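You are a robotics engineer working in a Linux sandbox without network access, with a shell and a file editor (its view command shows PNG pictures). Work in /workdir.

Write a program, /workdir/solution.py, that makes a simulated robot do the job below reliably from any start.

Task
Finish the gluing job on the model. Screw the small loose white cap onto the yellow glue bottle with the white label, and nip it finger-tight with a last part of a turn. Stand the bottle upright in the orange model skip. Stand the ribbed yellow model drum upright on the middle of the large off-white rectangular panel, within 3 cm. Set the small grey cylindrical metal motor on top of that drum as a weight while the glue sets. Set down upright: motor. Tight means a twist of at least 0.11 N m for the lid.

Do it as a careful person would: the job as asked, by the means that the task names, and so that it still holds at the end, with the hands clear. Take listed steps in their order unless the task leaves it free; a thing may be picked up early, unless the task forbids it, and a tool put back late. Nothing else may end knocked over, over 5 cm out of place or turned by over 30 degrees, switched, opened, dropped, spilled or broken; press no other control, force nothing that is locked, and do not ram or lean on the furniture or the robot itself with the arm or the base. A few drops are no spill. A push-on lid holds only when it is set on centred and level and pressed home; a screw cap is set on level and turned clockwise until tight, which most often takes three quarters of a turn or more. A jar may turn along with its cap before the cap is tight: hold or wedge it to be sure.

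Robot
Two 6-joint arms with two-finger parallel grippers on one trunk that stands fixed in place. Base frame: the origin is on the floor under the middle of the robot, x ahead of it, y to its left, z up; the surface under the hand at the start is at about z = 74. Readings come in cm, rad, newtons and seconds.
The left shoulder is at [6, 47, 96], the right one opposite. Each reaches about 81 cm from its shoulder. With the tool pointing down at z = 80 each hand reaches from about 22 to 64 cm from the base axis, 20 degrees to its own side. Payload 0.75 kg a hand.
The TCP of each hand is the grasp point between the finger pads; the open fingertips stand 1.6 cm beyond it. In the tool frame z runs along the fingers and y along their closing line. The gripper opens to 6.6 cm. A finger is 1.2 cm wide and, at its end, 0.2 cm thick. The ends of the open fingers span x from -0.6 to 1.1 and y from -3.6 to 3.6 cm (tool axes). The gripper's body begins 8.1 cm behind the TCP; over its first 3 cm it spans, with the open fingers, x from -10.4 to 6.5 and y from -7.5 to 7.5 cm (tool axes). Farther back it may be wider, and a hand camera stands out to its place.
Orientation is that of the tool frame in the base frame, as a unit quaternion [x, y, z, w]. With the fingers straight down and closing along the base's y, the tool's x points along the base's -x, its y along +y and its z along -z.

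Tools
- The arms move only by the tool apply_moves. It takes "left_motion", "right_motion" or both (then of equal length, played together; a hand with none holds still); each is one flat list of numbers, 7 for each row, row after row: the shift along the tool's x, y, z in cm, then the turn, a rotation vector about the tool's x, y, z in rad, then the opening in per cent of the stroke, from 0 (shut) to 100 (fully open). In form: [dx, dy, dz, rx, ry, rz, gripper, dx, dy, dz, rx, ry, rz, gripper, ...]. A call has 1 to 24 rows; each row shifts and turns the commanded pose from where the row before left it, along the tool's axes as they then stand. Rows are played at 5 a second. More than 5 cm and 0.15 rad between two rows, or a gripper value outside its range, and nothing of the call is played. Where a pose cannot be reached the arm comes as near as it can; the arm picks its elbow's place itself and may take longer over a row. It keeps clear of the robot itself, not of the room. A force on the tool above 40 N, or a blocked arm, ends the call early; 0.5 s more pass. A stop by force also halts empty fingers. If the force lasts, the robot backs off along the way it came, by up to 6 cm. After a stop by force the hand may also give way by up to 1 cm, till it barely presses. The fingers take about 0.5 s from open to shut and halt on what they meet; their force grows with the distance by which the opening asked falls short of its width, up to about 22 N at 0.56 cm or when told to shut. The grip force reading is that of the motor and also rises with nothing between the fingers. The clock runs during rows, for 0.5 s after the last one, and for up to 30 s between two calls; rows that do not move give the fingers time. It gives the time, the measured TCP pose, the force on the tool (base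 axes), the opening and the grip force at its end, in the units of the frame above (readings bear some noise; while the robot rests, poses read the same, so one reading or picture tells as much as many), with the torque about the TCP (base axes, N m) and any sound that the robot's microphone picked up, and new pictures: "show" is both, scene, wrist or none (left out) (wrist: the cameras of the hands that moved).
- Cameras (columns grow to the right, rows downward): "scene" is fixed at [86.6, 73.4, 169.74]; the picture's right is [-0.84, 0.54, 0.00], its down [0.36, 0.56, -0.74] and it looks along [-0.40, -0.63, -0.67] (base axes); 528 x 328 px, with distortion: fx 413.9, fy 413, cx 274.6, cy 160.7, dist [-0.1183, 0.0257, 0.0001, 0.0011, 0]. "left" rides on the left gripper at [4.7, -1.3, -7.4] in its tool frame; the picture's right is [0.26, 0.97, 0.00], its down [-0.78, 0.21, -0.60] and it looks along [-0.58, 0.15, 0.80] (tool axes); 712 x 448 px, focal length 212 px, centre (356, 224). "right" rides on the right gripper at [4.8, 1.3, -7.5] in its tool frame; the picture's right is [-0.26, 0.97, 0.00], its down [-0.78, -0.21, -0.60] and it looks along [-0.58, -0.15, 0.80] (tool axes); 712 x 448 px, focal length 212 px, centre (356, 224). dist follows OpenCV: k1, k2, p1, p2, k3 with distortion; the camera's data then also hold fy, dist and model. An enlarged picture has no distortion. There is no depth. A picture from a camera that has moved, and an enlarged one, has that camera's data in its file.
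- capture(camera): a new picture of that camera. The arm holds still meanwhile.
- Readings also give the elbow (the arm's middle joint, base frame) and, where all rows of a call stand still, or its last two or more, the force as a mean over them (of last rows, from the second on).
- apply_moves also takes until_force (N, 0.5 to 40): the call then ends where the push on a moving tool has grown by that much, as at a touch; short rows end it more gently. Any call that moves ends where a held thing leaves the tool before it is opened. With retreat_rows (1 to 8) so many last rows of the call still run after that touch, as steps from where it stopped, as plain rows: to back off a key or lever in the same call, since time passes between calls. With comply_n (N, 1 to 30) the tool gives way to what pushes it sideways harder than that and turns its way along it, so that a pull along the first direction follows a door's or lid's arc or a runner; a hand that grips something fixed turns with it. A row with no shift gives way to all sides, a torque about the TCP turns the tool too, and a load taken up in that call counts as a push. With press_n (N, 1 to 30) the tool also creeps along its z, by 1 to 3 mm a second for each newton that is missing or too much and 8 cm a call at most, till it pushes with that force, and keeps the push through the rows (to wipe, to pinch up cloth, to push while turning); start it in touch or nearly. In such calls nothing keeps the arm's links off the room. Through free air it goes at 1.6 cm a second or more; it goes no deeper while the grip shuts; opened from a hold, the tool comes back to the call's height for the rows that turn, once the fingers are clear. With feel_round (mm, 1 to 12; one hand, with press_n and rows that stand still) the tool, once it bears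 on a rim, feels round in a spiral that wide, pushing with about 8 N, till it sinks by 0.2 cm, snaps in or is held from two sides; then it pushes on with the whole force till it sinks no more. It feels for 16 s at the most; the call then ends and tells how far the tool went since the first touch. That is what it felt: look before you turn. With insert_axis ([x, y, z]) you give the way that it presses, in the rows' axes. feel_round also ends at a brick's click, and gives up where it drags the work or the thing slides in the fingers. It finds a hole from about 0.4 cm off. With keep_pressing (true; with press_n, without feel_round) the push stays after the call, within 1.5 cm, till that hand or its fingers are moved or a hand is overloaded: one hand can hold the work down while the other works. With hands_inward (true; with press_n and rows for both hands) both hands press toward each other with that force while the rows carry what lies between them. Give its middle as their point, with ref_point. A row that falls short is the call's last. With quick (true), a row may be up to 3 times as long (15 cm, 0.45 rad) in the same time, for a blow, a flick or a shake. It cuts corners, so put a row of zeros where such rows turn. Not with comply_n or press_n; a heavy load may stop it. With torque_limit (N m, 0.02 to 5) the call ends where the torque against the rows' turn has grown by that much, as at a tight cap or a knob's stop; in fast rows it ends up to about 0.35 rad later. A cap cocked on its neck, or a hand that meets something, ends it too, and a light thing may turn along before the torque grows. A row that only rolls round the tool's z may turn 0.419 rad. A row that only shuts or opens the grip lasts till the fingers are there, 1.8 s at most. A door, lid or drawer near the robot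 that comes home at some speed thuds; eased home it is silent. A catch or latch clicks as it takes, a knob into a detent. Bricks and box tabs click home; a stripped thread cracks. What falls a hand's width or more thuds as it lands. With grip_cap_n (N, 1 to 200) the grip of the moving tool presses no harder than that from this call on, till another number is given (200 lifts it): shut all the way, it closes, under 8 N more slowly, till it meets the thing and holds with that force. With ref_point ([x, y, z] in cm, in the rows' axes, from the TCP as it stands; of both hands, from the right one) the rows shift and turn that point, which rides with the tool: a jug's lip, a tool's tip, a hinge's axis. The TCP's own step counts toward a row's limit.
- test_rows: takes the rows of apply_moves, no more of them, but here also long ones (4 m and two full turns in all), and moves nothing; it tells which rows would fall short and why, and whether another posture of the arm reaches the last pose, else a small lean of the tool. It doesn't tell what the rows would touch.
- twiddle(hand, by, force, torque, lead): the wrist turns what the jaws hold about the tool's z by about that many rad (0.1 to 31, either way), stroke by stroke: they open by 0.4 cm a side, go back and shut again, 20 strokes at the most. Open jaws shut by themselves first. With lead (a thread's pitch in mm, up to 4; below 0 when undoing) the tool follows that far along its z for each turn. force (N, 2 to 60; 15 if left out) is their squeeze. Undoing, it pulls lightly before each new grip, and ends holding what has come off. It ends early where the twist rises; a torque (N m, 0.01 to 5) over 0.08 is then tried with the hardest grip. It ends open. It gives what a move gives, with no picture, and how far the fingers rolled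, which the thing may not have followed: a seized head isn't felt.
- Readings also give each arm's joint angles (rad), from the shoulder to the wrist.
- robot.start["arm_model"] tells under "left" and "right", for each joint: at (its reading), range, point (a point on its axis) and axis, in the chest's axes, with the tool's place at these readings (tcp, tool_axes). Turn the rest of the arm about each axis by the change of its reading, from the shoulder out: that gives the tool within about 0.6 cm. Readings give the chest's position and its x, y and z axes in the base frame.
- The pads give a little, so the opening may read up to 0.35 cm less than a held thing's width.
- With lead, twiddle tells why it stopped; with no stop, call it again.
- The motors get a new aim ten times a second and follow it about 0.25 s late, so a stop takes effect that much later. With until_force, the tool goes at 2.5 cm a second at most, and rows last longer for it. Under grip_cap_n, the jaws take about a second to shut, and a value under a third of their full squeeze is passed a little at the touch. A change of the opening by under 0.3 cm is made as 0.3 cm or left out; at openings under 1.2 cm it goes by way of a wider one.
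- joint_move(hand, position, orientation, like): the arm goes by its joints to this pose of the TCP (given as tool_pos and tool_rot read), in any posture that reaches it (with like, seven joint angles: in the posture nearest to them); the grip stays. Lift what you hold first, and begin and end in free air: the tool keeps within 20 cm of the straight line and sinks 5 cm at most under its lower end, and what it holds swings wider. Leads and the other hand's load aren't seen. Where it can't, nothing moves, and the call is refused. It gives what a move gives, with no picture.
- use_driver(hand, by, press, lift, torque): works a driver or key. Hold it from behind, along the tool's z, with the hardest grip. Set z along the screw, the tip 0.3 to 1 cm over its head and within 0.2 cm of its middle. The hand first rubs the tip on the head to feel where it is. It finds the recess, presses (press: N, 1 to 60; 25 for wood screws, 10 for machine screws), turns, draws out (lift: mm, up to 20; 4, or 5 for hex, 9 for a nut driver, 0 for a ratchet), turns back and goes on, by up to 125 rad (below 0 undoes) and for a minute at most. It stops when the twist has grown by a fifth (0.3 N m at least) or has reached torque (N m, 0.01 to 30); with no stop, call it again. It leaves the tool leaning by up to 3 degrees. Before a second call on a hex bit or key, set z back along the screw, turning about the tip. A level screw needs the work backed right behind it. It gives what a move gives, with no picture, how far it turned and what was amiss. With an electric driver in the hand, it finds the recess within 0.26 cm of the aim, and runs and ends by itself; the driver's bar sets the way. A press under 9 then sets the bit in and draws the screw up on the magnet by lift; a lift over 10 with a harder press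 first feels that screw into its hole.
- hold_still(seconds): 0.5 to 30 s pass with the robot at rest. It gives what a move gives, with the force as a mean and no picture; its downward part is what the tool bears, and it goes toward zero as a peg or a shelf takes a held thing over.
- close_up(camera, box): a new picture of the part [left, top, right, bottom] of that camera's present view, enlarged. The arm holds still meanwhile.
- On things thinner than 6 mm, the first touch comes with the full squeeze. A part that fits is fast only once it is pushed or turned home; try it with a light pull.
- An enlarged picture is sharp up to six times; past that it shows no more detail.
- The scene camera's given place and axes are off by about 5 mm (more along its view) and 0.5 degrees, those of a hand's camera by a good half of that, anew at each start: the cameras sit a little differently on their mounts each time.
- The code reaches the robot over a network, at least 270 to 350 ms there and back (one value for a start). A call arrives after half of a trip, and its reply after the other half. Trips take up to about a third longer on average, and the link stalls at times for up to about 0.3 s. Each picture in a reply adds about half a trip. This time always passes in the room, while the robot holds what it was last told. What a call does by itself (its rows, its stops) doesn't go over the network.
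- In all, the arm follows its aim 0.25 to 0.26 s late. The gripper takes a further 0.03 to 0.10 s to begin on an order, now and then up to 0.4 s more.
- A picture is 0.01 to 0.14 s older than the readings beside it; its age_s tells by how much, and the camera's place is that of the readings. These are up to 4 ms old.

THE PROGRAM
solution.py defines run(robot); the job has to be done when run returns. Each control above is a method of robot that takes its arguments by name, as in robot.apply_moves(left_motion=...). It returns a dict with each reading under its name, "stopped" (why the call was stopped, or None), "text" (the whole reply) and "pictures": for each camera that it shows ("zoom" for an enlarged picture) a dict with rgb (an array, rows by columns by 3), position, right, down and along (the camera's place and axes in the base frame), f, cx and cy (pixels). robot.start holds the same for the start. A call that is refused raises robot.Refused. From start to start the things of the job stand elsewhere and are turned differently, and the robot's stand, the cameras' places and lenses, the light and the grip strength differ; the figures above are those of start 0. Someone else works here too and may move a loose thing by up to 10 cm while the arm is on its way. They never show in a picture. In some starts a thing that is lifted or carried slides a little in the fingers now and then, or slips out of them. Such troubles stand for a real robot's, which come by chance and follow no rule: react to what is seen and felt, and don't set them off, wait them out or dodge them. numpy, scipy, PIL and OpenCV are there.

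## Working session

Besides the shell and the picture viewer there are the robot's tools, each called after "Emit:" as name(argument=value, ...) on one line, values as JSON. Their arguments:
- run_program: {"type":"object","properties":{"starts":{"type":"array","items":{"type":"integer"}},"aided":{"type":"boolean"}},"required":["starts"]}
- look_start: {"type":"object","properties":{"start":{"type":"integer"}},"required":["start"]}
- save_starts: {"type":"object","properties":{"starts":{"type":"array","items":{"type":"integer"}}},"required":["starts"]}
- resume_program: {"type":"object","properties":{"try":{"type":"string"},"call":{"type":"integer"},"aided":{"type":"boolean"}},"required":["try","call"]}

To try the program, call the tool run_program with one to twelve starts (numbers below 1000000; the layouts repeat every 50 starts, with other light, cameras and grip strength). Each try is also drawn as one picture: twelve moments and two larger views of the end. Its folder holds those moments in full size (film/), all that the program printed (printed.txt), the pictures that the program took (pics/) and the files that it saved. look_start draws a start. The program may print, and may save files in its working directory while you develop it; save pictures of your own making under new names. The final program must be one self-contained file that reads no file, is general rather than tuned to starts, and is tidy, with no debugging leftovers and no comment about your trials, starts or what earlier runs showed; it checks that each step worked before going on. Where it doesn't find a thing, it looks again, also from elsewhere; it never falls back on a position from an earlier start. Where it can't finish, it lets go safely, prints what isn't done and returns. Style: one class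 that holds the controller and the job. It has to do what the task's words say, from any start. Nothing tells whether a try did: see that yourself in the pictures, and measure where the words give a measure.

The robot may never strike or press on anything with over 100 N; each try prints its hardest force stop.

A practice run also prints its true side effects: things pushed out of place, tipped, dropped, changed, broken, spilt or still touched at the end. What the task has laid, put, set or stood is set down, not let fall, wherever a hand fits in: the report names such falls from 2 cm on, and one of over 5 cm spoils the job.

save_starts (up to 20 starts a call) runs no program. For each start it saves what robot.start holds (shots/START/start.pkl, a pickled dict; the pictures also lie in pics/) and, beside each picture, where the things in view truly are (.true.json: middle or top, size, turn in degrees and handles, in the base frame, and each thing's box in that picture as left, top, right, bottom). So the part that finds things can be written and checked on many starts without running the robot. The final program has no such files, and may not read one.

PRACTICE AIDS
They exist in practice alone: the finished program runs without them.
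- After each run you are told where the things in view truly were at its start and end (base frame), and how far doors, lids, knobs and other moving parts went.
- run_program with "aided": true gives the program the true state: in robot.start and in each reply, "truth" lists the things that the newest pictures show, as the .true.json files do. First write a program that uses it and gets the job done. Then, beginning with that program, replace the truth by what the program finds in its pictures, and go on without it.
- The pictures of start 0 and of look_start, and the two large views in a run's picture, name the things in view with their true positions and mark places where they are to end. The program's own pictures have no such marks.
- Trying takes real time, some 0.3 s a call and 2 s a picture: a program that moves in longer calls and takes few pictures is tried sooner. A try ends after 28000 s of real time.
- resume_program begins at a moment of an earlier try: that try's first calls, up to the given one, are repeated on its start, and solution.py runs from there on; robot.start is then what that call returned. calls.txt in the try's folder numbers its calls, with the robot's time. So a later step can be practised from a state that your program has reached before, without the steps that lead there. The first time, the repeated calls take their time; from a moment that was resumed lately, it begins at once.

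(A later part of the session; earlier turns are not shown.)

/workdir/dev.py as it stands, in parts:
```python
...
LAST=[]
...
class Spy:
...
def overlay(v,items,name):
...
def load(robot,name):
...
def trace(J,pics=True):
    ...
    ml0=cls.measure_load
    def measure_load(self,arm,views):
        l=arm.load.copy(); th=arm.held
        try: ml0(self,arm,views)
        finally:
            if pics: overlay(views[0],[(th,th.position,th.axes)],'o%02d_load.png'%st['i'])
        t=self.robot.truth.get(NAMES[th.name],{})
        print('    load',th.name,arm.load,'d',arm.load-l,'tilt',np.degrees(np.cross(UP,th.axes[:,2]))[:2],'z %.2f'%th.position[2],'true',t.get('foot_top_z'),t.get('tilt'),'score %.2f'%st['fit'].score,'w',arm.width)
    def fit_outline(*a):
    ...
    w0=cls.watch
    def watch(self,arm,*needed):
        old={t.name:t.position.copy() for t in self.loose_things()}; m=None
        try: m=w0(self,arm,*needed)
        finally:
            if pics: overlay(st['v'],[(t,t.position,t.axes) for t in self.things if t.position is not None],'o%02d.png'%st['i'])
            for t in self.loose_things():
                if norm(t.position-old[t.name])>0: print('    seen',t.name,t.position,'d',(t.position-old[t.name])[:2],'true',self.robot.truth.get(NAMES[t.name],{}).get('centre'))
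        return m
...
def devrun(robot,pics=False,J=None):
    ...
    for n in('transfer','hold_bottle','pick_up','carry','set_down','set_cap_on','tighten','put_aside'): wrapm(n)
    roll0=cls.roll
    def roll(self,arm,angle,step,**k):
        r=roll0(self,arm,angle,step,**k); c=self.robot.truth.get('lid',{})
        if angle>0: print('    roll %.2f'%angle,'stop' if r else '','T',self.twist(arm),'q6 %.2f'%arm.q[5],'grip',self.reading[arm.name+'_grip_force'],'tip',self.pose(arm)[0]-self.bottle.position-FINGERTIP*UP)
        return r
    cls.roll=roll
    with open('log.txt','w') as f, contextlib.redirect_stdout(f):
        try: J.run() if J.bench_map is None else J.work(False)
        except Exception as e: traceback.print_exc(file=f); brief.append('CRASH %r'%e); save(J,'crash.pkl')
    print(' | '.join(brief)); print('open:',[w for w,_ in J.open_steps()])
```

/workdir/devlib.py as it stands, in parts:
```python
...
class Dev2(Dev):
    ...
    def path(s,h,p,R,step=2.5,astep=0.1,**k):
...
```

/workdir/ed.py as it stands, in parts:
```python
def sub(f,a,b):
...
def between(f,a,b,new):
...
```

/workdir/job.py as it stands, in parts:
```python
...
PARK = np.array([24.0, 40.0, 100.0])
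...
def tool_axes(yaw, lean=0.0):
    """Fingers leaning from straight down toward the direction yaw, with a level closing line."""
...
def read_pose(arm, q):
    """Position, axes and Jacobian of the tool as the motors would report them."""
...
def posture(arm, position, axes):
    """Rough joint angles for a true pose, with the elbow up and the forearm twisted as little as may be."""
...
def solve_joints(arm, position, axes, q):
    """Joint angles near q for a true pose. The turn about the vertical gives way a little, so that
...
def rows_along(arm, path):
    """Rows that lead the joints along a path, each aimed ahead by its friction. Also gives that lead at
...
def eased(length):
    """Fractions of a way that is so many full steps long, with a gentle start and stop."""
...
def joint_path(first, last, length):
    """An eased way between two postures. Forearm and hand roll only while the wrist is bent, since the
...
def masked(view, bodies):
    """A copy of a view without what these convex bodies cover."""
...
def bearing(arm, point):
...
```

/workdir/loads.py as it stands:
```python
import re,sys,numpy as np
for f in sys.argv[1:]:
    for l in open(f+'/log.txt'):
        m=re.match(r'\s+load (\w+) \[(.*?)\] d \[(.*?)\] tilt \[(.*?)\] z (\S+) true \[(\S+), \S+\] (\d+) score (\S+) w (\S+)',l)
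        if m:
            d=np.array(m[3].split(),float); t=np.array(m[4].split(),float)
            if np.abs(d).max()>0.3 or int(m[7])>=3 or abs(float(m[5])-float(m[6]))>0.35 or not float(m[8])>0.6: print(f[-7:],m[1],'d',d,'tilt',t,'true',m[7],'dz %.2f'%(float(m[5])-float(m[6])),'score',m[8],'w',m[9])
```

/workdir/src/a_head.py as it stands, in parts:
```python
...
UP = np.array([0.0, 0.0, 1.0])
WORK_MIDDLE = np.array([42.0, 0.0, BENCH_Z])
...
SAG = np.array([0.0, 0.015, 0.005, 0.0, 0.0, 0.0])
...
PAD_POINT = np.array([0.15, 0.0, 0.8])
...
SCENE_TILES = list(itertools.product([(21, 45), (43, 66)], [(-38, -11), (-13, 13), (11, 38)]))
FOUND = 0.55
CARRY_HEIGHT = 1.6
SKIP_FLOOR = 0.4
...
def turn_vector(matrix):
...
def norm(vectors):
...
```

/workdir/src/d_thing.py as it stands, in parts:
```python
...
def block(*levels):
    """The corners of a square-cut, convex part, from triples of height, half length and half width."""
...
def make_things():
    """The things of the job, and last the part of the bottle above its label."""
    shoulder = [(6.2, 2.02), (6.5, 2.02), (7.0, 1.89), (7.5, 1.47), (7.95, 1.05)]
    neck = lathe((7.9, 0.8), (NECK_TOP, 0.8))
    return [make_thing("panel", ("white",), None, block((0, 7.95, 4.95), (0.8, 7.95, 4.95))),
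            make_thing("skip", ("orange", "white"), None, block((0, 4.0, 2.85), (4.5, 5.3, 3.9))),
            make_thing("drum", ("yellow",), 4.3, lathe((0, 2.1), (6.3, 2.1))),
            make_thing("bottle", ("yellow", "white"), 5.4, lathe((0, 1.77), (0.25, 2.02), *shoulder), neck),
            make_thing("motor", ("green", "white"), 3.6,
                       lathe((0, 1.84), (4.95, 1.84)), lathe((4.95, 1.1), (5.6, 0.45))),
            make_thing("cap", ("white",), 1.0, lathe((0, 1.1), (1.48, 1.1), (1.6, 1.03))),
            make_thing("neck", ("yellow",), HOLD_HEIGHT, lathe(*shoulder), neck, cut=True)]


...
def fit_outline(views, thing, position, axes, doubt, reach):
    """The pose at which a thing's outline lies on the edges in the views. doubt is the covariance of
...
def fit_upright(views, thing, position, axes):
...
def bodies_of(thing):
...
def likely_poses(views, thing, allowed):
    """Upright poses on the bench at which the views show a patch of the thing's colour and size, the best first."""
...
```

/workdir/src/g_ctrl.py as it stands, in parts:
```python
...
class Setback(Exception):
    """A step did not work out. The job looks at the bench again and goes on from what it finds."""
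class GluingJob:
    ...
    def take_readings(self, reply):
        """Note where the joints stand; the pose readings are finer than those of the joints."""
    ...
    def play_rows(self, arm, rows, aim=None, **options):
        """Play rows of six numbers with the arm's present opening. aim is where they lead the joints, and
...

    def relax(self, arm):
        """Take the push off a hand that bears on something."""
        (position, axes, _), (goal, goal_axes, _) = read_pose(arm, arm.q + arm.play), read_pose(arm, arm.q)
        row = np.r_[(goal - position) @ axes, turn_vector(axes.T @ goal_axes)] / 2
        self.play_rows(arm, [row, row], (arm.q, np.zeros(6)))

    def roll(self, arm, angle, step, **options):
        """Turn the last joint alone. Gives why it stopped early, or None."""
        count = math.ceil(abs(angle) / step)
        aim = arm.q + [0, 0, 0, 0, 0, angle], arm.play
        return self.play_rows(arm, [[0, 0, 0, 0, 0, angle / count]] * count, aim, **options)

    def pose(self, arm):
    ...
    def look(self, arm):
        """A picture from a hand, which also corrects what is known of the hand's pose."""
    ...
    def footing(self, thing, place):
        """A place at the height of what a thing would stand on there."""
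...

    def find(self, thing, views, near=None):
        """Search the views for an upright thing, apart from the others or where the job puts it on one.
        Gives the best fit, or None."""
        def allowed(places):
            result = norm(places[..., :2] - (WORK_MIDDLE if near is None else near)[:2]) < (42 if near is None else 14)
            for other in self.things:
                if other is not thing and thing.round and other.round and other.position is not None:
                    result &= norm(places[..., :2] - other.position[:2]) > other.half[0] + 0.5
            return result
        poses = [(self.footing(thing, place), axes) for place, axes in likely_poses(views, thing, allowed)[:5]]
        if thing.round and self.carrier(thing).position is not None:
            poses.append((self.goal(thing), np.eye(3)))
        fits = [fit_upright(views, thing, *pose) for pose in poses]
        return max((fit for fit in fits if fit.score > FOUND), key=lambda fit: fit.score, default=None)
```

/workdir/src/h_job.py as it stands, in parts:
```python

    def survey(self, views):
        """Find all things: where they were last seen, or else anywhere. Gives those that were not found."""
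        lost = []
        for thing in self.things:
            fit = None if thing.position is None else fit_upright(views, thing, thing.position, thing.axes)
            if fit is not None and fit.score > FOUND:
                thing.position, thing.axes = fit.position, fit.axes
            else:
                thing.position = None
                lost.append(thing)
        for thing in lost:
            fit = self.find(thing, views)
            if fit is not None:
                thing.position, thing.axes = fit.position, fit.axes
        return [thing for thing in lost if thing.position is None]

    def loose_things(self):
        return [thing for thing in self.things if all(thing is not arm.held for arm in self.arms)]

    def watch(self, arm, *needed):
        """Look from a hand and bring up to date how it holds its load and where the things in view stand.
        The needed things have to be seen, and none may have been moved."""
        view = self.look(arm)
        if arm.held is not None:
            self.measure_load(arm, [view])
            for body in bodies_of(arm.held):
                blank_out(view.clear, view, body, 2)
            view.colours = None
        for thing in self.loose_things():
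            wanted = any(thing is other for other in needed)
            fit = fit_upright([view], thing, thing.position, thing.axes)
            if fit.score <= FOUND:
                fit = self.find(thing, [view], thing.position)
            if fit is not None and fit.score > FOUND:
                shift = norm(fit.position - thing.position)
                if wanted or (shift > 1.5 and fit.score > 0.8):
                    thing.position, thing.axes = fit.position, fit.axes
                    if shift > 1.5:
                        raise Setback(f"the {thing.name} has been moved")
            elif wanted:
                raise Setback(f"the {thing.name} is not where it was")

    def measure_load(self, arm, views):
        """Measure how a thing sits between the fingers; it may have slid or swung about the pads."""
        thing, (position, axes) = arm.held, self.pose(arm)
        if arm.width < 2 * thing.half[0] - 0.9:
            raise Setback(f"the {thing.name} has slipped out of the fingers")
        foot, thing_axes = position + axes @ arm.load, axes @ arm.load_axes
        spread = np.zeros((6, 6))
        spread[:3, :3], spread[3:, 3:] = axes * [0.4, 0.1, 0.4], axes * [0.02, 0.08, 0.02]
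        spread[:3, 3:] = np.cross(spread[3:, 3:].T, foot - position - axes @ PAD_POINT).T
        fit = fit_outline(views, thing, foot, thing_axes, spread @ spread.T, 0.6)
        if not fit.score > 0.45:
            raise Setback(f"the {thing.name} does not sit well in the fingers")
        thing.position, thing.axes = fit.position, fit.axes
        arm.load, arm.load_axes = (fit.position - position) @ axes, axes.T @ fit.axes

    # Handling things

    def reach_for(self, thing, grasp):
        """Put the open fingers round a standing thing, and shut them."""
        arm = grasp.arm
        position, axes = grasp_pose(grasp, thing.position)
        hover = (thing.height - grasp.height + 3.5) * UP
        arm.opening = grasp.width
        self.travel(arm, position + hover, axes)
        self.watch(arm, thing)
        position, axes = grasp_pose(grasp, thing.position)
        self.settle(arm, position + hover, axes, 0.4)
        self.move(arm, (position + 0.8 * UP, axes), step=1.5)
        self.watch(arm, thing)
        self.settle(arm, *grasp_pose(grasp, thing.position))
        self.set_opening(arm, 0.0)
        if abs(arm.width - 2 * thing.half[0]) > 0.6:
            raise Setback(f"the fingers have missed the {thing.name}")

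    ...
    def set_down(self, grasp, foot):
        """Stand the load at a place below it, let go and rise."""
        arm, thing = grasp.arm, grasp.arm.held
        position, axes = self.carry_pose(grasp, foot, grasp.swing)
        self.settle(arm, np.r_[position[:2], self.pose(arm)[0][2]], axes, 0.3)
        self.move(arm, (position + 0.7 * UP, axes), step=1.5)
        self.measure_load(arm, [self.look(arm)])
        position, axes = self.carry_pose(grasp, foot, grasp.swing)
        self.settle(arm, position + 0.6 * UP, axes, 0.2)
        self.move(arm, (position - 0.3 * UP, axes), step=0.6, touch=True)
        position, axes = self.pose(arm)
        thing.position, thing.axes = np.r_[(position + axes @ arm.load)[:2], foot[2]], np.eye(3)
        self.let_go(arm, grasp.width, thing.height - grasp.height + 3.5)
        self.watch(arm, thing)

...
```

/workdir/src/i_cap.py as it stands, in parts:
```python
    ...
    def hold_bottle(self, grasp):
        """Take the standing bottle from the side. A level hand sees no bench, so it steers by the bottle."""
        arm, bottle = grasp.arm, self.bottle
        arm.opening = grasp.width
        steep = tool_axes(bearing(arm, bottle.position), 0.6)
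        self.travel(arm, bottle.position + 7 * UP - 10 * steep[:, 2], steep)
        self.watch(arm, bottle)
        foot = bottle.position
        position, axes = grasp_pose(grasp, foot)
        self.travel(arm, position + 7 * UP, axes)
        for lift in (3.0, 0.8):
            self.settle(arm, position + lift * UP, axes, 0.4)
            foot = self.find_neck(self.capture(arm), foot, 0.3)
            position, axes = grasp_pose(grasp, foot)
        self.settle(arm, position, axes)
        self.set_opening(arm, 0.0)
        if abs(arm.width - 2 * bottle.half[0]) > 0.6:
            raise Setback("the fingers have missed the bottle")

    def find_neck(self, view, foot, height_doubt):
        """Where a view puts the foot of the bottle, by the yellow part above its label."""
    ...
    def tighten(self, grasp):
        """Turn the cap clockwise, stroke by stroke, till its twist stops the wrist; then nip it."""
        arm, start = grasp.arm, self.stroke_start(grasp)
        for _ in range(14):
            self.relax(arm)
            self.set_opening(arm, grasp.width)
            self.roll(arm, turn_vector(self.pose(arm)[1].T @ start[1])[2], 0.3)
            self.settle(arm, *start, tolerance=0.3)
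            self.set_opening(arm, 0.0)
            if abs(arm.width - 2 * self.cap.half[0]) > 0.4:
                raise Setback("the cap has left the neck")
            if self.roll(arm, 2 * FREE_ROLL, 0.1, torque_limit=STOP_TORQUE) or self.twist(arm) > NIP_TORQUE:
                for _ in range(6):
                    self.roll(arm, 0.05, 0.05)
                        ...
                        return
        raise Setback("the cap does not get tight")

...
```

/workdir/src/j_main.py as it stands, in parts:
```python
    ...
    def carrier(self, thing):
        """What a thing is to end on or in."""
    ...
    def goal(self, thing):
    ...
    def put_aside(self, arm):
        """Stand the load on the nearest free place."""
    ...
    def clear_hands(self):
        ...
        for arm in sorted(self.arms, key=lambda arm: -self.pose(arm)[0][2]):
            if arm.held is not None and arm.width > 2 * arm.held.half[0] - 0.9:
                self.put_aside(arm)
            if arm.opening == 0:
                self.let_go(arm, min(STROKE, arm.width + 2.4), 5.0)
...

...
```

```bash
cd /workdir && python3 loads.py runs/024_start* runs/023_start3 | cut -c1-150 | head -60
```

```text
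_start0 bottle d [ 0.08  0.02 -0.55] tilt [-0.86  1.44] true 0 dz 0.60 score 0.66 w 3.83
_start0 bottle d [-0.09 -0.02  0.54] tilt [ 1.01 -1.63] true 1 dz 0.12 score 0.94 w 3.83
_start0 bottle d [-0.46 -0.04  0.1 ] tilt [ 1.36 -2.45] true 0 dz 0.07 score 0.71 w 3.83
_start1 bottle d [-0.6  -0.06  0.13] tilt [ 1.45 -3.4 ] true 0 dz -0.02 score 0.63 w 3.84
_start2 cap d [ 0.03  0.   -0.04] tilt [0.48 0.18] true 0 dz 0.13 score 0.60 w 2.04
_start2 bottle d [0.29 0.06 0.25] tilt [-0.7   1.32] true 0 dz 1.30 score 0.57 w 3.81
_start2 bottle d [ 0.02 -0.    0.28] tilt [0.36 0.06] true 1 dz 1.32 score 0.67 w 3.81
_start2 bottle d [-0.03 -0.01  0.24] tilt [ 0.16 -0.19] true 1 dz 1.09 score 0.71 w 3.81
_start2 bottle d [-0.67  0.02  0.53] tilt [ 3.11 -5.77] true 1 dz 0.51 score 0.74 w 3.81
_start2 motor d [0.31 0.03 0.54] tilt [-3.97 -2.28] true 0 dz 1.36 score 0.61 w 3.55
_start2 motor d [-0.49 -0.04  0.33] tilt [-5.05 -3.13] true 0 dz 1.00 score 0.67 w 3.55
_start4 cap d [ 0.    0.   -0.01] tilt [0.56 0.15] true 3 dz 0.00 score 0.99 w 2.0
_start4 bottle d [ 0.01 -0.03  0.01] tilt [-0.11 -0.36] true 0 dz -0.02 score 0.59 w 3.85
_start4 motor d [ 0.22 -0.02 -0.09] tilt [1.11 1.88] true 3 dz 0.08 score 0.87 w 3.59
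_start6 cap d [ 0.08  0.04 -0.11] tilt [0.44 0.81] true 1 dz 0.35 score 0.91 w 2.04
_start6 cap d [ 0.15  0.03 -0.17] tilt [0.94 1.07] true 1 dz 0.40 score 0.77 w 2.04
_start6 bottle d [-0.48 -0.02  0.11] tilt [ 1.49 -2.28] true 0 dz 0.17 score 0.62 w 3.89
_start7 bottle d [-0.31 -0.05  0.03] tilt [ 0.33 -1.69] true 1 dz 0.03 score 0.79 w 3.82
_start3 bottle d [ 0.05  0.01 -0.31] tilt [-0.16  0.73] true 1 dz 0.52 score 0.72 w 3.88
_start3 bottle d [-0.54  0.01  0.29] tilt [ 2.18 -3.06] true 0 dz 0.18 score 0.74 w 3.88
_start3 motor d [-0.32  0.01  0.08] tilt [-2.23 -1.63] true 0 dz -0.09 score 0.91 w 3.52
_start3 motor d [ 0.26 -0.01 -0.15] tilt [0.65 1.95] true 3 dz 0.21 score 0.83 w 3.52
```

```bash
cd /workdir && python3 - <<'E'
from ed import *
sub('d_thing.py','block((0, 4.0, 2.85), (4.5, 5.3, 3.9))','block((0, 4.0, 2.85), (4.55, 5.35, 3.25), (4.55, 4.95, 3.95))')
sub('a_head.py','FOUND = 0.55\n','''# Scores of a fit: good enough for a thing that has stayed in its place, for one found anew, and beyond doubt.
STAYED, FOUND, SURE = 0.4, 0.55, 0.8
''')
between('g_ctrl.py','    def relax(','    def roll(','''    def relax(self, arm, play=np.zeros(6)):
        """Take the push off a hand that bears on something, but for this lead of its joints."""
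        (position, axes, _), (goal, goal_axes, _) = read_pose(arm, arm.q + arm.play), read_pose(arm, arm.q + play)
        row = np.r_[(goal - position) @ axes, turn_vector(axes.T @ goal_axes)] / 2
        self.play_rows(arm, [row, row], (arm.q, play))

''')
sub('i_cap.py','''            raise Setback("the fingers have missed the bottle")
''','''            raise Setback("the fingers have missed the bottle")
        self.relax(arm, SAG / 2)
''')
between('g_ctrl.py','    def find(',None,'''    def fit_standing(self, thing, views, position, axes):
        """Fit an upright thing near a pose, leaving out what the round things before it hide."""
        others = [other for other in self.things if other is not thing and other.round and other.position is not None]
        top, open_views = position + thing.height * UP, []
        for view in views:
            nearer = [other for other in others
                      if norm(other.position + other.height * UP - view.position) < norm(top - view.position)]
            open_views.append(masked(view, [body for other in nearer for body in bodies_of(other)]))
        return fit_upright(open_views, thing, position, axes)

    def find(self, thing, views, near=None):
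        """Search the views for an upright thing, apart from the others or where the job puts it on one.
        Gives the best fit, or None."""
        def allowed(places):
            result = norm(places[..., :2] - (WORK_MIDDLE if near is None else near)[:2]) < (42 if near is None else 14)
            for other in self.things:
                if other is not thing and thing.round and other.round and other.position is not None:
                    result &= norm(places[..., :2] - other.position[:2]) > other.half[0] + 0.5
            return result
        poses = [(self.footing(thing, place), axes) for place, axes in likely_poses(views, thing, allowed)[:5]]
        if thing.round and self.carrier(thing).position is not None:
            poses.append((self.goal(thing), np.eye(3)))
        fits = [self.fit_standing(thing, views, *pose) for pose in poses]
        return max((fit for fit in fits if fit.score > FOUND), key=lambda fit: fit.score, default=None)

    def find_again(self, thing, views):
        """Fit a thing where it was last seen, or else nearby. Gives the fit, or None."""
        fit = self.fit_standing(thing, views, thing.position, thing.axes)
        if fit.score <= FOUND:
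            fit = self.find(thing, views, thing.position) or fit
        return fit if fit.score > STAYED else None
''')
between('h_job.py','    def survey(','    def loose_things(','''    def survey(self, views):
        """Find all things: where they were last seen, or else anywhere. Gives those that were not found."""
        for search in (self.find_again, self.find):
            for thing in self.things:
                if (thing.position is None) == (search == self.find):
                    fit = search(thing, views)
                    thing.position, thing.axes = (fit.position, fit.axes) if fit else (None, np.eye(3))
        return [thing for thing in self.things if thing.position is None]

''')
between('h_job.py','    def watch(','    # Handling things','''    def watch(self, arm, *needed):
        """Look from a hand and bring up to date how it holds its load and where the things in view stand.
        The needed things have to be seen, and none may have been moved."""
        view = self.look(arm)
        if arm.held is not None:
            self.measure_load(arm, view)
        for thing in self.loose_things():
            wanted, fit = any(thing is other for other in needed), self.find_again(thing, [view])
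            if fit is None and wanted:
                raise Setback(f"the {thing.name} is not where it was")
            moved = fit is not None and norm(fit.position - thing.position) > 1.5
            if wanted or (moved and fit.score > SURE):
                thing.position, thing.axes = fit.position, fit.axes
                if moved:
                    raise Setback(f"the {thing.name} has been moved")

    def measure_load(self, arm, view):
        """Measure how a thing sits between the fingers; it may have slid or swung about the pads.
        Against a background of its own colour only a clear change counts."""
        thing, (position, axes) = arm.held, self.pose(arm)
        if not self.grips(arm, thing):
            raise Setback(f"the {thing.name} has slipped out of the fingers")
        thing.position, thing.axes = position + axes @ arm.load, axes @ arm.load_axes
        spread = np.zeros((6, 6))
        spread[:3, :3], spread[3:, 3:] = axes * [0.4, 0.1, 0.4], axes * [0.02, 0.08, 0.02]
        spread[:3, 3:] = np.cross(spread[3:, 3:].T, thing.position - position - axes @ PAD_POINT).T
        kept, slid = (fit_outline([view], thing, thing.position, thing.axes, spread @ spread.T * doubt, reach)
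                      for doubt, reach in ((0.02, 0.2), (1.0, 0.6)))
        if slid.score > min(SURE, max(FOUND, kept.score + 0.2)):
            thing.position, thing.axes = slid.position, slid.axes
            arm.load, arm.load_axes = (slid.position - position) @ axes, axes.T @ slid.axes

    def grips(self, arm, thing):
        return arm.opening == 0 and abs(arm.width - 2 * thing.half[0]) < 0.6

''')
sub('h_job.py','''        if abs(arm.width - 2 * thing.half[0]) > 0.6:
            raise Setback(f"the fingers have missed''','''        if not self.grips(arm, thing):
            raise Setback(f"the fingers have missed''')
sub('h_job.py','self.measure_load(arm, [self.look(arm)])','self.measure_load(arm, self.look(arm))')
sub('i_cap.py','if abs(arm.width - 2 * bottle.half[0]) > 0.6:','if not self.grips(arm, bottle):')
sub('i_cap.py','if abs(arm.width - 2 * self.cap.half[0]) > 0.4:','if not self.grips(arm, self.cap):')
sub('j_main.py','''            if arm.held is not None and arm.width > 2 * arm.held.half[0] - 0.9:
                self.put_aside(arm)
''','''            if arm.held is not None:
                self.take_readings(self.robot.hold_still(seconds=1.0))
                if self.grips(arm, arm.held):
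                    self.put_aside(arm)
                else:
                    arm.held.position, arm.held = None, None
''')
s=open('dev.py').read()
s=s.replace('def measure_load(self,arm,views):','def measure_load(self,arm,view):').replace('ml0(self,arm,views)','ml0(self,arm,view)').replace('overlay(views[0],[(th','overlay(view,[(th')
s=s.replace("'score %.2f'%st['fit'].score,'w',arm.width)","'score %.2f'%st['fit'].score,'w',arm.width,'kept %.2f'%LAST[-2][1].score)")
s=s.replace("J.run() if J.bench_map is None else J.work(False)","J.run() if J.bench_map is None else J.work()")
open('dev.py','w').write(s)
E
sh build.sh; cat > solution.py <<'E'
import sys; sys.path.insert(0,'/workdir')
from dev import *
def run(robot): devrun(robot)
E
python3 -c "import job"
```

```text
(no output)
```

Emit:
run_program(starts=[5,6,8,9,10,11,12,13], aided=true)

```text
start 5: the program ran to its end; ended at 423 s after 245 calls; force stops 0; side effects: none; picture: runs/030_start5/film.png
truly, at the start (base frame, cm): glue bottle middle [47.2, -13.7, 78.9], turned 155.0 degrees; model skip middle [58.0, -24.5, 76.3], turned 0.0 degrees; yellow model drum middle [44.1, -27.5, 77.1], turned -90.0 degrees; spare floor panel middle [41.5, 17.3, 74.4], turned 81.0 degrees; drive motor middle [32.8, -4.2, 76.8], turned -74.0 degrees; lid middle [49.0, -3.0, 74.8], turned -90.0 degrees; stray screw middle [53.2, -30.7, 74.2], turned -106.0 degrees; stray screw middle [51.4, 29.3, 74.2], turned -111.0 degrees; paint brush middle [66.4, 4.1, 74.5], turned 5.0 degrees; paint stirrer middle [69.1, 8.4, 74.4], turned -10.0 degrees; model timber middle [63.5, -38.8, 74.7], turned -85.0 degrees; model timber middle [66.0, -32.5, 74.7], turned -104.0 degrees; yellow duster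 middle [67.3, -9.4, 74.0], its own corners [[57.3, 1.0, 74.1], [56.7, -18.8, 74.1], [76.6, -19.4, 74.2], [77.2, 0.3, 74.1]], 100% lying open; spare wheel middle [57.0, -49.5, 75.1], turned -90.0 degrees; cup of nuts middle [70.5, -23.5, 77.0], turned -90.0 degrees
truly, at the end (base frame, cm): glue bottle middle [57.9, -24.3, 79.3], turned 128.0 degrees; model skip middle [58.1, -24.5, 76.3], turned 0.0 degrees; yellow model drum middle [41.6, 17.3, 77.9], turned -35.0 degrees; spare floor panel middle [41.5, 17.3, 74.4], turned 81.0 degrees; drive motor middle [41.6, 17.3, 83.9], turned -52.0 degrees; stray screw middle [51.4, 29.3, 74.2], turned -111.0 degrees; near cab door middle [27.5, -79.5, 89.9], turned to 0.0 degrees (shut 0.0, open 80.0); lid middle [57.9, -24.3, 83.7], turned 176.0 degrees; loading ramp middle [57.0, 42.7, 74.6], turned -90.0 degrees; spare wheel middle [57.0, -49.5, 75.1], turned -90.0 degrees
truly, parts that move: near cab door turns from 0 (shut) to 80 (open) degrees: 0 at the start, 0 to 0 on the way, 0 at the end
bottle r l0 c0.0 [ 47. -14.]>[ 30. -22.] | cap r l20 c1.6 [49. -3.]>[ 36. -32.] | set_cap_on@97 | tighten@130 | !! cap_bottle @139: the left arm stopped: out of reach | take_stock@146 | bottle r l0 c0.5 [ 30. -22.]>[ 58. -25.] | drum r l10 c0.7 [ 44. -28.]>[32.  6.] | drum l l0 c0.0 [32.  6.]>[41. 17.] | motor l l10 c0.5 [33. -4.]>[42. 18.] | take_stock@245
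open: []

start 6: the program ran to its end; ended at 384 s after 221 calls; force stops 0; side effects: none; picture: runs/030_start6/film.png
truly, at the start (base frame, cm): glue bottle middle [47.5, -5.7, 78.9], turned -99.0 degrees; model skip middle [58.0, -19.5, 76.3], turned 0.0 degrees; yellow model drum middle [32.1, -10.7, 77.1], turned 85.0 degrees; spare floor panel middle [35.2, 15.8, 74.4], turned -59.0 degrees; drive motor middle [40.4, -10.4, 76.8], turned -52.0 degrees; lid middle [49.0, 2.0, 74.8], turned -90.0 degrees; paint brush middle [66.4, 9.1, 74.5], turned 5.0 degrees; yellow duster middle [67.3, -4.4, 74.0], its own corners [[57.3, 6.0, 74.1], [56.7, -13.8, 74.1], [76.6, -14.4, 74.2], [77.2, 5.3, 74.1]], 100% lying open; paint stirrer middle [69.1, 13.4, 74.4], turned -10.0 degrees; spare wheel middle [57.0, -44.5, 75.1], turned -90.0 degrees
truly, at the end (base frame, cm): glue bottle middle [58.0, -19.4, 79.3], turned -113.0 degrees; model skip middle [58.0, -19.5, 76.3], turned 0.0 degrees; yellow model drum middle [35.5, 15.6, 77.9], turned 103.0 degrees; spare floor panel middle [35.2, 15.8, 74.4], turned -59.0 degrees; drive motor middle [35.5, 15.6, 83.9], turned -39.0 degrees; near cab door middle [27.5, -74.5, 89.9], turned to 0.0 degrees (shut 0.0, open 80.0); stray screw middle [51.4, 34.3, 74.2], turned -111.0 degrees; far cab door middle [44.9, -74.5, 89.9], turned to 0.0 degrees (shut 0.0, open 80.0); spare wheel middle [57.0, -44.5, 75.1], turned -90.0 degrees; loading ramp middle [57.0, 47.7, 74.6], turned -90.0 degrees; lid middle [58.0, -19.4, 83.7], turned -105.0 degrees; truck front wheels middle [36.2, -76.5, 78.3], turned to -0.0 degrees (shut 0.0, open 360.0); model truck middle [36.2, -95.7, 88.5], turned -90.0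 degrees; green battery middle [58.0, -55.0, 75.0], turned -86.0 degrees
truly, parts that move: near cab door turns from 0 (shut) to 80 (open) degrees: 0 at the start, 0 to 0 on the way, 0 at the end; far cab door turns from 0 (shut) to 80 (open) degrees: 0 at the start, 0 to 0 on the way, 0 at the end; truck front wheels turns from 0 (shut) to 360 (open) degrees: -0 at the start, -0 to -0 on the way, -0 at the end
bottle r l10 c0.5 [47. -5.]>[32. -4.] | cap r l28 c1.8 [49.  2.]>[ 30. -20.] | set_cap_on@104 | tighten@129 | bottle r l10 c0.5 [32. -4.]>[ 58. -19.] | drum l l20 c1.3 [ 32. -11.]>[35. 16.] | motor l l28 c2.0 [ 40. -10.]>[35. 16.] | take_stock@221
open: []

start 8: the program ran to its end; ended at 196 s after 108 calls; force stops 0; side effects: glue yellow is still touched; glue yellow/cap is still touched; picture: runs/030_start8/film.png
truly, at the start (base frame, cm): glue bottle middle [44.9, -1.9, 78.9], turned -149.0 degrees; model skip middle [63.0, -14.5, 76.3], turned 0.0 degrees; yellow model drum middle [52.0, -15.7, 77.1], turned 133.0 degrees; spare floor panel middle [49.1, 19.9, 74.4], turned -82.0 degrees; drive motor middle [36.9, -3.7, 76.8], turned 177.0 degrees; lid middle [54.0, 7.0, 74.8], turned -90.0 degrees
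truly, at the end (base frame, cm): glue bottle middle [37.7, 13.5, 78.9], turned -143.0 degrees; model skip middle [63.0, -14.5, 76.3], turned 0.0 degrees; yellow model drum middle [52.0, -15.7, 77.1], turned 133.0 degrees; spare floor panel middle [49.1, 19.9, 74.4], turned -82.0 degrees; drive motor middle [36.9, -3.7, 76.8], turned 177.0 degrees; lid middle [37.6, 13.4, 83.6], turned -23.0 degrees; stray screw middle [58.0, 20.5, 74.2], turned -35.0 degrees; paint brush middle [71.4, 14.1, 74.5], turned 5.0 degrees; yellow duster middle [72.3, 0.6, 74.0], its own corners [[62.3, 11.0, 74.1], [61.7, -8.8, 74.1], [81.6, -9.4, 74.2], [82.2, 10.3, 74.1]], 100% lying open; paint stirrer middle [74.1, 18.4, 74.4], turned -10.0 degrees
truly, parts that move: near cab door turns from 0 (shut) to 80 (open) degrees: 0 at the start, 0 to 0 on the way, 0 at the end; far cab door turns from 0 (shut) to 80 (open) degrees: 0 at the start, 0 to 0 on the way, 0 at the end; truck front wheels turns from 0 (shut) to 360 (open) degrees: -0 at the start, -0 to -0 on the way, -0 at the end
bottle l l20 c1.1 [45. -2.]>[38. 14.] | cap l l20 c1.4 [54.  7.]>[38. 26.] | set_cap_on@100 | CRASH Refused('row 1 steps farther than a row can; nothing moved')
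open: ['screw the cap on', 'stand the bottle on the skip', 'stand the drum on the panel', 'stand the motor on the drum']

start 9: the program ran to its end; ended at 564 s after 313 calls; force stops 0; side effects: none; picture: runs/030_start9/film.png
truly, at the start (base frame, cm): glue bottle middle [44.1, 3.3, 78.9], turned 102.0 degrees; model skip middle [58.0, -14.5, 76.3], turned 0.0 degrees; yellow model drum middle [27.8, -12.8, 77.1], turned -44.0 degrees; spare floor panel middle [43.5, 24.4, 74.4], turned -78.0 degrees; drive motor middle [33.2, 7.0, 76.8], turned -154.0 degrees; lid middle [49.0, 7.0, 74.8], turned -90.0 degrees; stray screw middle [54.1, -33.1, 74.2], turned 20.0 degrees; paint brush middle [66.4, 14.1, 74.5], turned 5.0 degrees; paint stirrer middle [69.1, 18.4, 74.4], turned -10.0 degrees; model timber middle [66.0, -22.5, 74.7], turned -104.0 degrees; model timber middle [63.5, -28.8, 74.7], turned -85.0 degrees; cup of nuts middle [70.5, -13.5, 77.0], turned -90.0 degrees; yellow duster middle [67.3, 0.6, 74.0], its own corners [[57.3, 11.0, 74.1], [56.7, -8.8, 74.1], [76.6, -9.4, 74.2], [77.2, 10.3, 74.1]], 100% lying open; spare wheel middle [57.0, -39.5, 75.1], turned -90.0 degrees; loading ramp middle [57.0, 52.7, 74.6], turned -90.0 degrees; model timber middle [65.0, -31.0, 74.7], turned -86.0 degrees
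truly, at the end (base frame, cm): glue bottle middle [57.8, -14.3, 79.3], turned 59.0 degrees; model skip middle [58.0, -14.5, 76.3], turned 0.0 degrees; yellow model drum middle [36.9, 18.5, 77.9], turned -17.0 degrees; spare floor panel middle [36.6, 18.7, 74.4], turned -76.0 degrees; drive motor middle [36.9, 18.4, 83.9], turned -141.0 degrees; near cab door middle [27.5, -69.5, 89.9], turned to 0.0 degrees (shut 0.0, open 80.0); stray screw middle [51.4, 39.3, 74.2], turned -111.0 degrees; far cab door middle [44.9, -69.5, 89.9], turned to 0.0 degrees (shut 0.0, open 80.0); truck front wheels middle [36.2, -71.5, 78.3], turned to -0.0 degrees (shut 0.0, open 360.0); model truck middle [36.2, -90.7, 88.5], turned -90.0 degrees; spare wheel middle [57.0, -39.5, 75.1], turned -90.0 degrees; loading ramp middle [57.0, 52.7, 74.6], turned -90.0 degrees; stray screw middle [53.0, 20.5, 74.2], turned -35.0 degrees; green battery middle [58.0, -50.0, 75.0], turned -86.0 degrees
truly, parts that move: near cab door turns from 0 (shut) to 80 (open) degrees: 0 at the start, 0 to 0 on the way, 0 at the end; far cab door turns from 0 (shut) to 80 (open) degrees: 0 at the start, 0 to 0 on the way, 0 at the end; truck front wheels turns from 0 (shut) to 360 (open) degrees: -0 at the start, -0 to -0 on the way, -0 at the end
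bottle l l10 c0.5 [44.  3.]>[38.  2.] | cap l l10 c0.6 [49.  7.]>[46. 12.] | !! carry @86: the panel has been moved | take_stock@115 | bottle r l10 c0.7 [38.  2.]>[ 44. -10.] | cap r l0 c0.0 [30.  2.]>[ 38. -20.] | set_cap_on@195 | tighten@228 | bottle r l10 c1.0 [ 45. -10.]>[ 58. -15.] | drum l l20 c1.4 [ 27. -13.]>[36. 19.] | motor l l0 c0.0 [33.  7.]>[36. 19.] | take_stock@313
open: []

start 10: the program ran to its end; ended at 419 s after 245 calls; force stops 0; side effects: none; picture: runs/030_start10/film.png
truly, at the start (base frame, cm): glue bottle middle [43.3, -2.4, 78.9], turned -82.0 degrees; model skip middle [58.0, -24.5, 76.3], turned 0.0 degrees; yellow model drum middle [27.0, -25.4, 77.1], turned -7.0 degrees; spare floor panel middle [41.7, 10.8, 74.4], turned 10.0 degrees; drive motor middle [42.2, -13.3, 76.8], turned 131.0 degrees; lid middle [49.0, -3.0, 74.8], turned -90.0 degrees; stray screw middle [53.0, 10.5, 74.2], turned -35.0 degrees; model timber middle [63.5, -38.8, 74.7], turned -85.0 degrees; model timber middle [66.0, -32.5, 74.7], turned -104.0 degrees; spare wheel middle [57.0, -49.5, 75.1], turned -90.0 degrees; model timber middle [65.0, -41.0, 74.7], turned -86.0 degrees; cup of nuts middle [70.5, -23.5, 77.0], turned -90.0 degrees; paint brush middle [66.4, 4.1, 74.5], turned 5.0 degrees
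truly, at the end (base frame, cm): glue bottle middle [58.0, -24.4, 79.3], turned -108.0 degrees; model skip middle [58.0, -24.5, 76.3], turned 0.0 degrees; yellow model drum middle [41.8, 10.8, 77.9], turned 28.0 degrees; spare floor panel middle [41.7, 10.8, 74.4], turned 10.0 degrees; drive motor middle [41.8, 11.1, 83.9], turned 147.0 degrees; stray screw middle [51.4, 29.3, 74.2], turned -111.0 degrees; lid middle [58.0, -24.4, 83.8], turned -112.0 degrees; near cab door middle [27.5, -79.5, 89.9], turned to 0.0 degrees (shut 0.0, open 80.0); loading ramp middle [57.0, 42.7, 74.6], turned -90.0 degrees; spare wheel middle [57.0, -49.5, 75.1], turned -90.0 degrees
truly, parts that move: near cab door turns from 0 (shut) to 80 (open) degrees: 0 at the start, 0 to 0 on the way, 0 at the end
bottle r l10 c0.5 [43. -3.]>[36. -4.] | cap r l10 c1.1 [49. -3.]>[ 30. -12.] | set_cap_on@95 | tighten@123 | !! cap_bottle @132: the left arm stopped: out of reach | !! clear_hands @133: the left arm stopped: out of reach | take_stock@140 | bottle r l0 c0.1 [36. -4.]>[ 58. -25.] | drum r l0 c0.0 [ 27. -26.]>[30.  2.] | drum l l0 c0.0 [30.  2.]>[41. 11.] | motor r l28 c2.3 [ 42. -14.]>[41. 10.] | take_stock@245
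open: []

start 11: the program ran to its end; ended at 409 s after 248 calls; force stops 0; side effects: none; picture: runs/030_start11/film.png
truly, at the start (base frame, cm): glue bottle middle [46.8, -15.1, 78.9], turned -157.0 degrees; model skip middle [58.0, -19.5, 76.3], turned 0.0 degrees; yellow model drum middle [39.8, -7.6, 77.1], turned 97.0 degrees; spare floor panel middle [35.7, 14.5, 74.4], turned -144.0 degrees; drive motor middle [44.4, -1.4, 76.8], turned 77.0 degrees; lid middle [49.0, 2.0, 74.8], turned -90.0 degrees; stray screw middle [54.1, -38.1, 74.2], turned 20.0 degrees; paint brush middle [66.4, 9.1, 74.5], turned 5.0 degrees; spare wheel middle [57.0, -44.5, 75.1], turned -90.0 degrees; model timber middle [63.5, -33.8, 74.7], turned -85.0 degrees
truly, at the end (base frame, cm): glue bottle middle [57.9, -19.4, 79.3], turned -168.0 degrees; model skip middle [58.0, -19.5, 76.3], turned 0.0 degrees; yellow model drum middle [35.8, 14.2, 77.9], turned 107.0 degrees; spare floor panel middle [35.7, 14.5, 74.4], turned -144.0 degrees; drive motor middle [35.8, 14.0, 83.9], turned 78.0 degrees; near cab door middle [27.5, -74.5, 89.9], turned to 0.0 degrees (shut 0.0, open 80.0); stray screw middle [51.4, 34.3, 74.2], turned -111.0 degrees; far cab door middle [44.9, -74.5, 89.9], turned to 0.0 degrees (shut 0.0, open 80.0); spare wheel middle [57.0, -44.5, 75.1], turned -90.0 degrees; loading ramp middle [57.0, 47.7, 74.6], turned -90.0 degrees; lid middle [57.9, -19.4, 83.7], turned -125.0 degrees; truck front wheels middle [36.2, -76.5, 78.3], turned to -0.0 degrees (shut 0.0, open 360.0); model truck middle [36.2, -95.7, 88.5], turned -90.0 degrees
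truly, parts that move: far cab door turns from 0 (shut) to 80 (open) degrees: 0 at the start, 0 to 0 on the way, 0 at the end; truck front wheels turns from 0 (shut) to 360 (open) degrees: -0 at the start, -0 to -0 on the way, -0 at the end; near cab door turns from 0 (shut) to 80 (open) degrees: 0 at the start, 0 to 0 on the way, 0 at the end
bottle r l0 c0.1 [ 47. -15.]>[32. -6.] | cap r l20 c2.6 [49.  2.]>[ 38. -16.] | set_cap_on@99 | tighten@129 | !! cap_bottle @137: the left arm stopped: out of reach | !! clear_hands @138: the left arm stopped: out of reach | take_stock@145 | bottle r l10 c0.7 [32. -6.]>[ 58. -19.] | drum l l20 c1.8 [40. -8.]>[36. 15.] | motor l l20 c1.0 [44. -1.]>[36. 14.] | !! carry @209: the left arm stopped: stopped in row 5 (left hand): the held thing left the tool; the commanded pose is now the measured one | take_stock@220 | motor l l10 c0.5 [43.  1.]>[36. 14.] | take_stock@248
open: []

start 12: the program ran to its end; ended at 403 s after 232 calls; force stops 0; side effects: none; picture: runs/030_start12/film.png
truly, at the start (base frame, cm): glue bottle middle [47.6, -3.4, 78.9], turned -141.0 degrees; model skip middle [58.0, -19.5, 76.3], turned 0.0 degrees; yellow model drum middle [30.1, -8.6, 77.1], turned 131.0 degrees; spare floor panel middle [35.9, 11.8, 74.4], turned -168.0 degrees; drive motor middle [36.8, -7.2, 76.8], turned 2.0 degrees; lid middle [49.0, 2.0, 74.8], turned -90.0 degrees
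truly, at the end (base frame, cm): glue bottle middle [57.9, -19.4, 79.3], turned -161.0 degrees; model skip middle [58.0, -19.5, 76.3], turned 0.0 degrees; yellow model drum middle [36.0, 11.8, 77.9], turned 118.0 degrees; spare floor panel middle [35.9, 11.8, 74.4], turned -168.0 degrees; drive motor middle [35.8, 11.8, 83.9], turned 13.0 degrees; near cab door middle [27.5, -74.5, 89.9], turned to 0.0 degrees (shut 0.0, open 80.0); far cab door middle [44.9, -74.5, 89.9], turned to 0.0 degrees (shut 0.0, open 80.0); spare wheel middle [57.0, -44.5, 75.1], turned -90.0 degrees; lid middle [57.9, -19.4, 83.8], turned -166.0 degrees; truck front wheels middle [36.2, -76.5, 78.3], turned to -0.0 degrees (shut 0.0, open 360.0)
truly, parts that move: near cab door turns from 0 (shut) to 80 (open) degrees: 0 at the start, 0 to 0 on the way, 0 at the end; far cab door turns from 0 (shut) to 80 (open) degrees: 0 at the start, 0 to 0 on the way, 0 at the end; truck front wheels turns from 0 (shut) to 360 (open) degrees: -0 at the start, -0 to -0 on the way, -0 at the end
bottle r l10 c0.8 [48. -3.]>[36.  0.] | cap r l28 c1.5 [50.  2.]>[ 48. -12.] | set_cap_on@101 | tighten@136 | !! cap_bottle @144: the left arm stopped: out of reach | take_stock@151 | bottle r l10 c0.5 [36. -0.]>[ 59. -19.] | drum l l10 c1.2 [31. -9.]>[36. 12.] | motor l l20 c1.0 [38. -7.]>[37. 12.] | take_stock@232
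open: []

start 13: the program ran to its end; ended at 430 s after 238 calls; force stops 0; side effects: none; picture: runs/030_start13/film.png
truly, at the start (base frame, cm): glue bottle middle [48.7, -8.6, 78.9], turned -111.0 degrees; model skip middle [63.0, -19.5, 76.3], turned 0.0 degrees; yellow model drum middle [43.4, -26.4, 77.1], turned -49.0 degrees; spare floor panel middle [40.6, 20.8, 74.4], turned 10.0 degrees; drive motor middle [47.5, 4.4, 76.8], turned 20.0 degrees; lid middle [54.0, 2.0, 74.8], turned -90.0 degrees
truly, at the end (base frame, cm): glue bottle middle [62.8, -19.4, 79.3], turned -125.0 degrees; model skip middle [63.0, -19.5, 76.3], turned 0.0 degrees; yellow model drum middle [41.0, 20.6, 77.9], turned 1.0 degrees; spare floor panel middle [40.6, 20.8, 74.4], turned 10.0 degrees; drive motor middle [41.1, 20.6, 83.9], turned 28.0 degrees; near cab door middle [32.5, -74.5, 89.9], turned to 0.0 degrees (shut 0.0, open 80.0); stray screw middle [56.4, 34.3, 74.2], turned -111.0 degrees
truly, parts that move: near cab door turns from 0 (shut) to 80 (open) degrees: 0 at the start, 0 to 0 on the way, 0 at the end; far cab door turns from 0 (shut) to 80 (open) degrees: 0 at the start, 0 to 0 on the way, 0 at the end
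bottle r l10 c0.5 [ 49. -10.]>[ 42. -12.] | cap r l42 c5.5 [54.  1.]>[ 36. -20.] | set_cap_on@101 | tighten@130 | bottle r l20 c1.2 [ 42. -12.]>[ 63. -20.] | drum r l0 c0.3 [ 44. -28.]>[36.  0.] | drum l l0 c0.0 [36.  0.]>[41. 20.] | motor l l10 c0.7 [48.  3.]>[41. 20.] | take_stock@238
open: []
```

```bash
cd /workdir && ls runs/030_start10/J1*; sed -n 122,136p runs/030_start10/calls.txt; cat > solution.py <<'E'
import sys; sys.path.insert(0,'/workdir')
from dev import *
def run(robot):
    J=load(robot,'/workdir/runs/030_start10/J132.pkl'); R=J.robot; arm=J.left
    print('stuck at',arm.q)
    J.take_readings(robot.start); arm.play=np.zeros(6); print(arm.q)
    position=PARK; axes=tool_axes(bearing(arm,position))
    first=arm.q.copy(); last=solve_joints(arm,position,axes,posture(arm,position,axes)); print(last)
    def test(name,path):
        arm.band=np.zeros(6)
        rows,_,_=rows_along(arm,path); rows=rows[:24]
        r=R.test_rows(left_motion=[float(v) for row in rows for v in (*row,100)]); print(name,len(rows),r['text'][:330]); print('    q5',np.array(path)[:14,4],'q4',np.array(path)[:14,3])
    L=max(np.abs(last-first).max()/0.11,10)
    test('weighted',joint_path(first,last,L))
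    test('linear',[first+(last-first)*p for p in eased(L)])
    mid=first.copy(); mid[3]=0; mid[5]+=first[3]
    test('untwist',[first+(mid-first)*p for p in eased(3)]+[mid+(last-mid)*p for p in eased(L)])
    mid=first.copy(); mid[4]=0.4
    test('bend first',[first+(mid-first)*p for p in eased(6)]+[mid+(last-mid)*p for p in eased(L)])
E
```

```text
runs/030_start10/J132.pkl
runs/030_start10/J133.pkl
runs/030_start10/J134.pkl
runs/030_start10/J140.pkl
runs/030_start10/J164.pkl
runs/030_start10/J186.pkl
122 227.5 s apply_moves
123 228.8 s hold_still
124 230.2 s apply_moves
125 231.4 s apply_moves
126 233.4 s apply_moves
127 239.0 s apply_moves
128 240.3 s apply_moves
129 241.6 s apply_moves
130 243.0 s apply_moves
131 245.3 s apply_moves
132 247.9 s apply_moves
133 249.2 s apply_moves
134 253.5 s apply_moves
135 253.9 s close_up
136 254.4 s close_up
```

Emit:
resume_program(try="030_start10", call=130)

```text
start 10: the program ran to its end; ended at 245 s after 4 calls; force stops 0; side effects: none; picture: runs/031_start10/film.png
truly, at the start (base frame, cm): glue bottle middle [43.3, -2.4, 78.9], turned -82.0 degrees; model skip middle [58.0, -24.5, 76.3], turned 0.0 degrees; yellow model drum middle [27.0, -25.4, 77.1], turned -7.0 degrees; spare floor panel middle [41.7, 10.8, 74.4], turned 10.0 degrees; drive motor middle [42.2, -13.3, 76.8], turned 131.0 degrees; lid middle [49.0, -3.0, 74.8], turned -90.0 degrees; stray screw middle [53.0, 10.5, 74.2], turned -35.0 degrees; model timber middle [63.5, -38.8, 74.7], turned -85.0 degrees; model timber middle [66.0, -32.5, 74.7], turned -104.0 degrees; spare wheel middle [57.0, -49.5, 75.1], turned -90.0 degrees; model timber middle [65.0, -41.0, 74.7], turned -86.0 degrees; cup of nuts middle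 [70.5, -23.5, 77.0], turned -90.0 degrees; paint brush middle [66.4, 4.1, 74.5], turned 5.0 degrees
truly, at the end (base frame, cm): glue bottle middle [36.6, -3.7, 78.9], turned -75.0 degrees; model skip middle [58.0, -24.5, 76.3], turned 0.0 degrees; yellow model drum middle [27.0, -25.4, 77.1], turned -7.0 degrees; spare floor panel middle [41.7, 10.8, 74.4], turned 10.0 degrees; drive motor middle [42.2, -13.3, 76.8], turned 131.0 degrees; lid middle [36.6, -3.7, 83.4], turned -79.0 degrees; yellow duster middle [67.3, -9.4, 74.0], its own corners [[57.3, 1.0, 74.1], [56.7, -18.8, 74.1], [76.6, -19.4, 74.2], [77.2, 0.3, 74.1]], 100% lying open; paint brush middle [66.4, 4.1, 74.5], turned 5.0 degrees; paint stirrer middle [69.1, 8.4, 74.4], turned -10.0 degrees; cup of nuts middle [70.5, -23.5, 77.0], turned -90.0 degrees; near cab door middle [27.5, -79.5, 89.9], turned to 0.0 degrees (shut 0.0, open 80.0); spare wheel middle [57.0, -49.5, 75.1], turned -90.0 degrees; model timber middle [66.0, -32.5, 74.7], turned -104.0 degrees
truly, parts that move: near cab door turns from 0 (shut) to 80 (open) degrees: 0 at the start, 0 to 0 on the way, 0 at the end
stuck at [ 0.77  0.29  2.02 -0.28 -0.02  0.34]
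[ 0.98  0.85  1.84 -0.03 -0.83  0.07]
[ 0.32 -0.49  2.22  0.01  1.51  0.  ]
weighted 24 every row is in reach
    q5 [-0.8  -0.72 -0.62 -0.51 -0.41 -0.3  -0.19 -0.09  0.02  0.13  0.23  0.34  0.44  0.55] q4 [-0.03 -0.03 -0.03 -0.02 -0.02 -0.02 -0.02 -0.02 -0.02 -0.02 -0.02 -0.02 -0.02 -0.02]
linear 24 every row is in reach
    q5 [-0.8  -0.72 -0.62 -0.51 -0.41 -0.3  -0.19 -0.09  0.02  0.13  0.23  0.34  0.44  0.55] q4 [-0.03 -0.03 -0.03 -0.02 -0.02 -0.02 -0.02 -0.02 -0.01 -0.01 -0.01 -0.01 -0.01 -0.  ]
untwist 24 every row is in reach
    q5 [-0.83 -0.83 -0.83 -0.83 -0.83 -0.8  -0.72 -0.62 -0.51 -0.41 -0.3  -0.19 -0.09  0.02] q4 [-0.03 -0.02 -0.01 -0.    0.    0.    0.    0.    0.    0.    0.    0.    0.    0.01]
bend first 24 every row is in reach
    q5 [-0.76 -0.63 -0.42 -0.22 -0.01  0.19  0.33  0.4   0.42  0.45  0.5   0.55  0.6   0.65] q4 [-0.03 -0.03 -0.03 -0.03 -0.03 -0.03 -0.03 -0.03 -0.03 -0.03 -0.03 -0.02 -0.02 -0.02]
```

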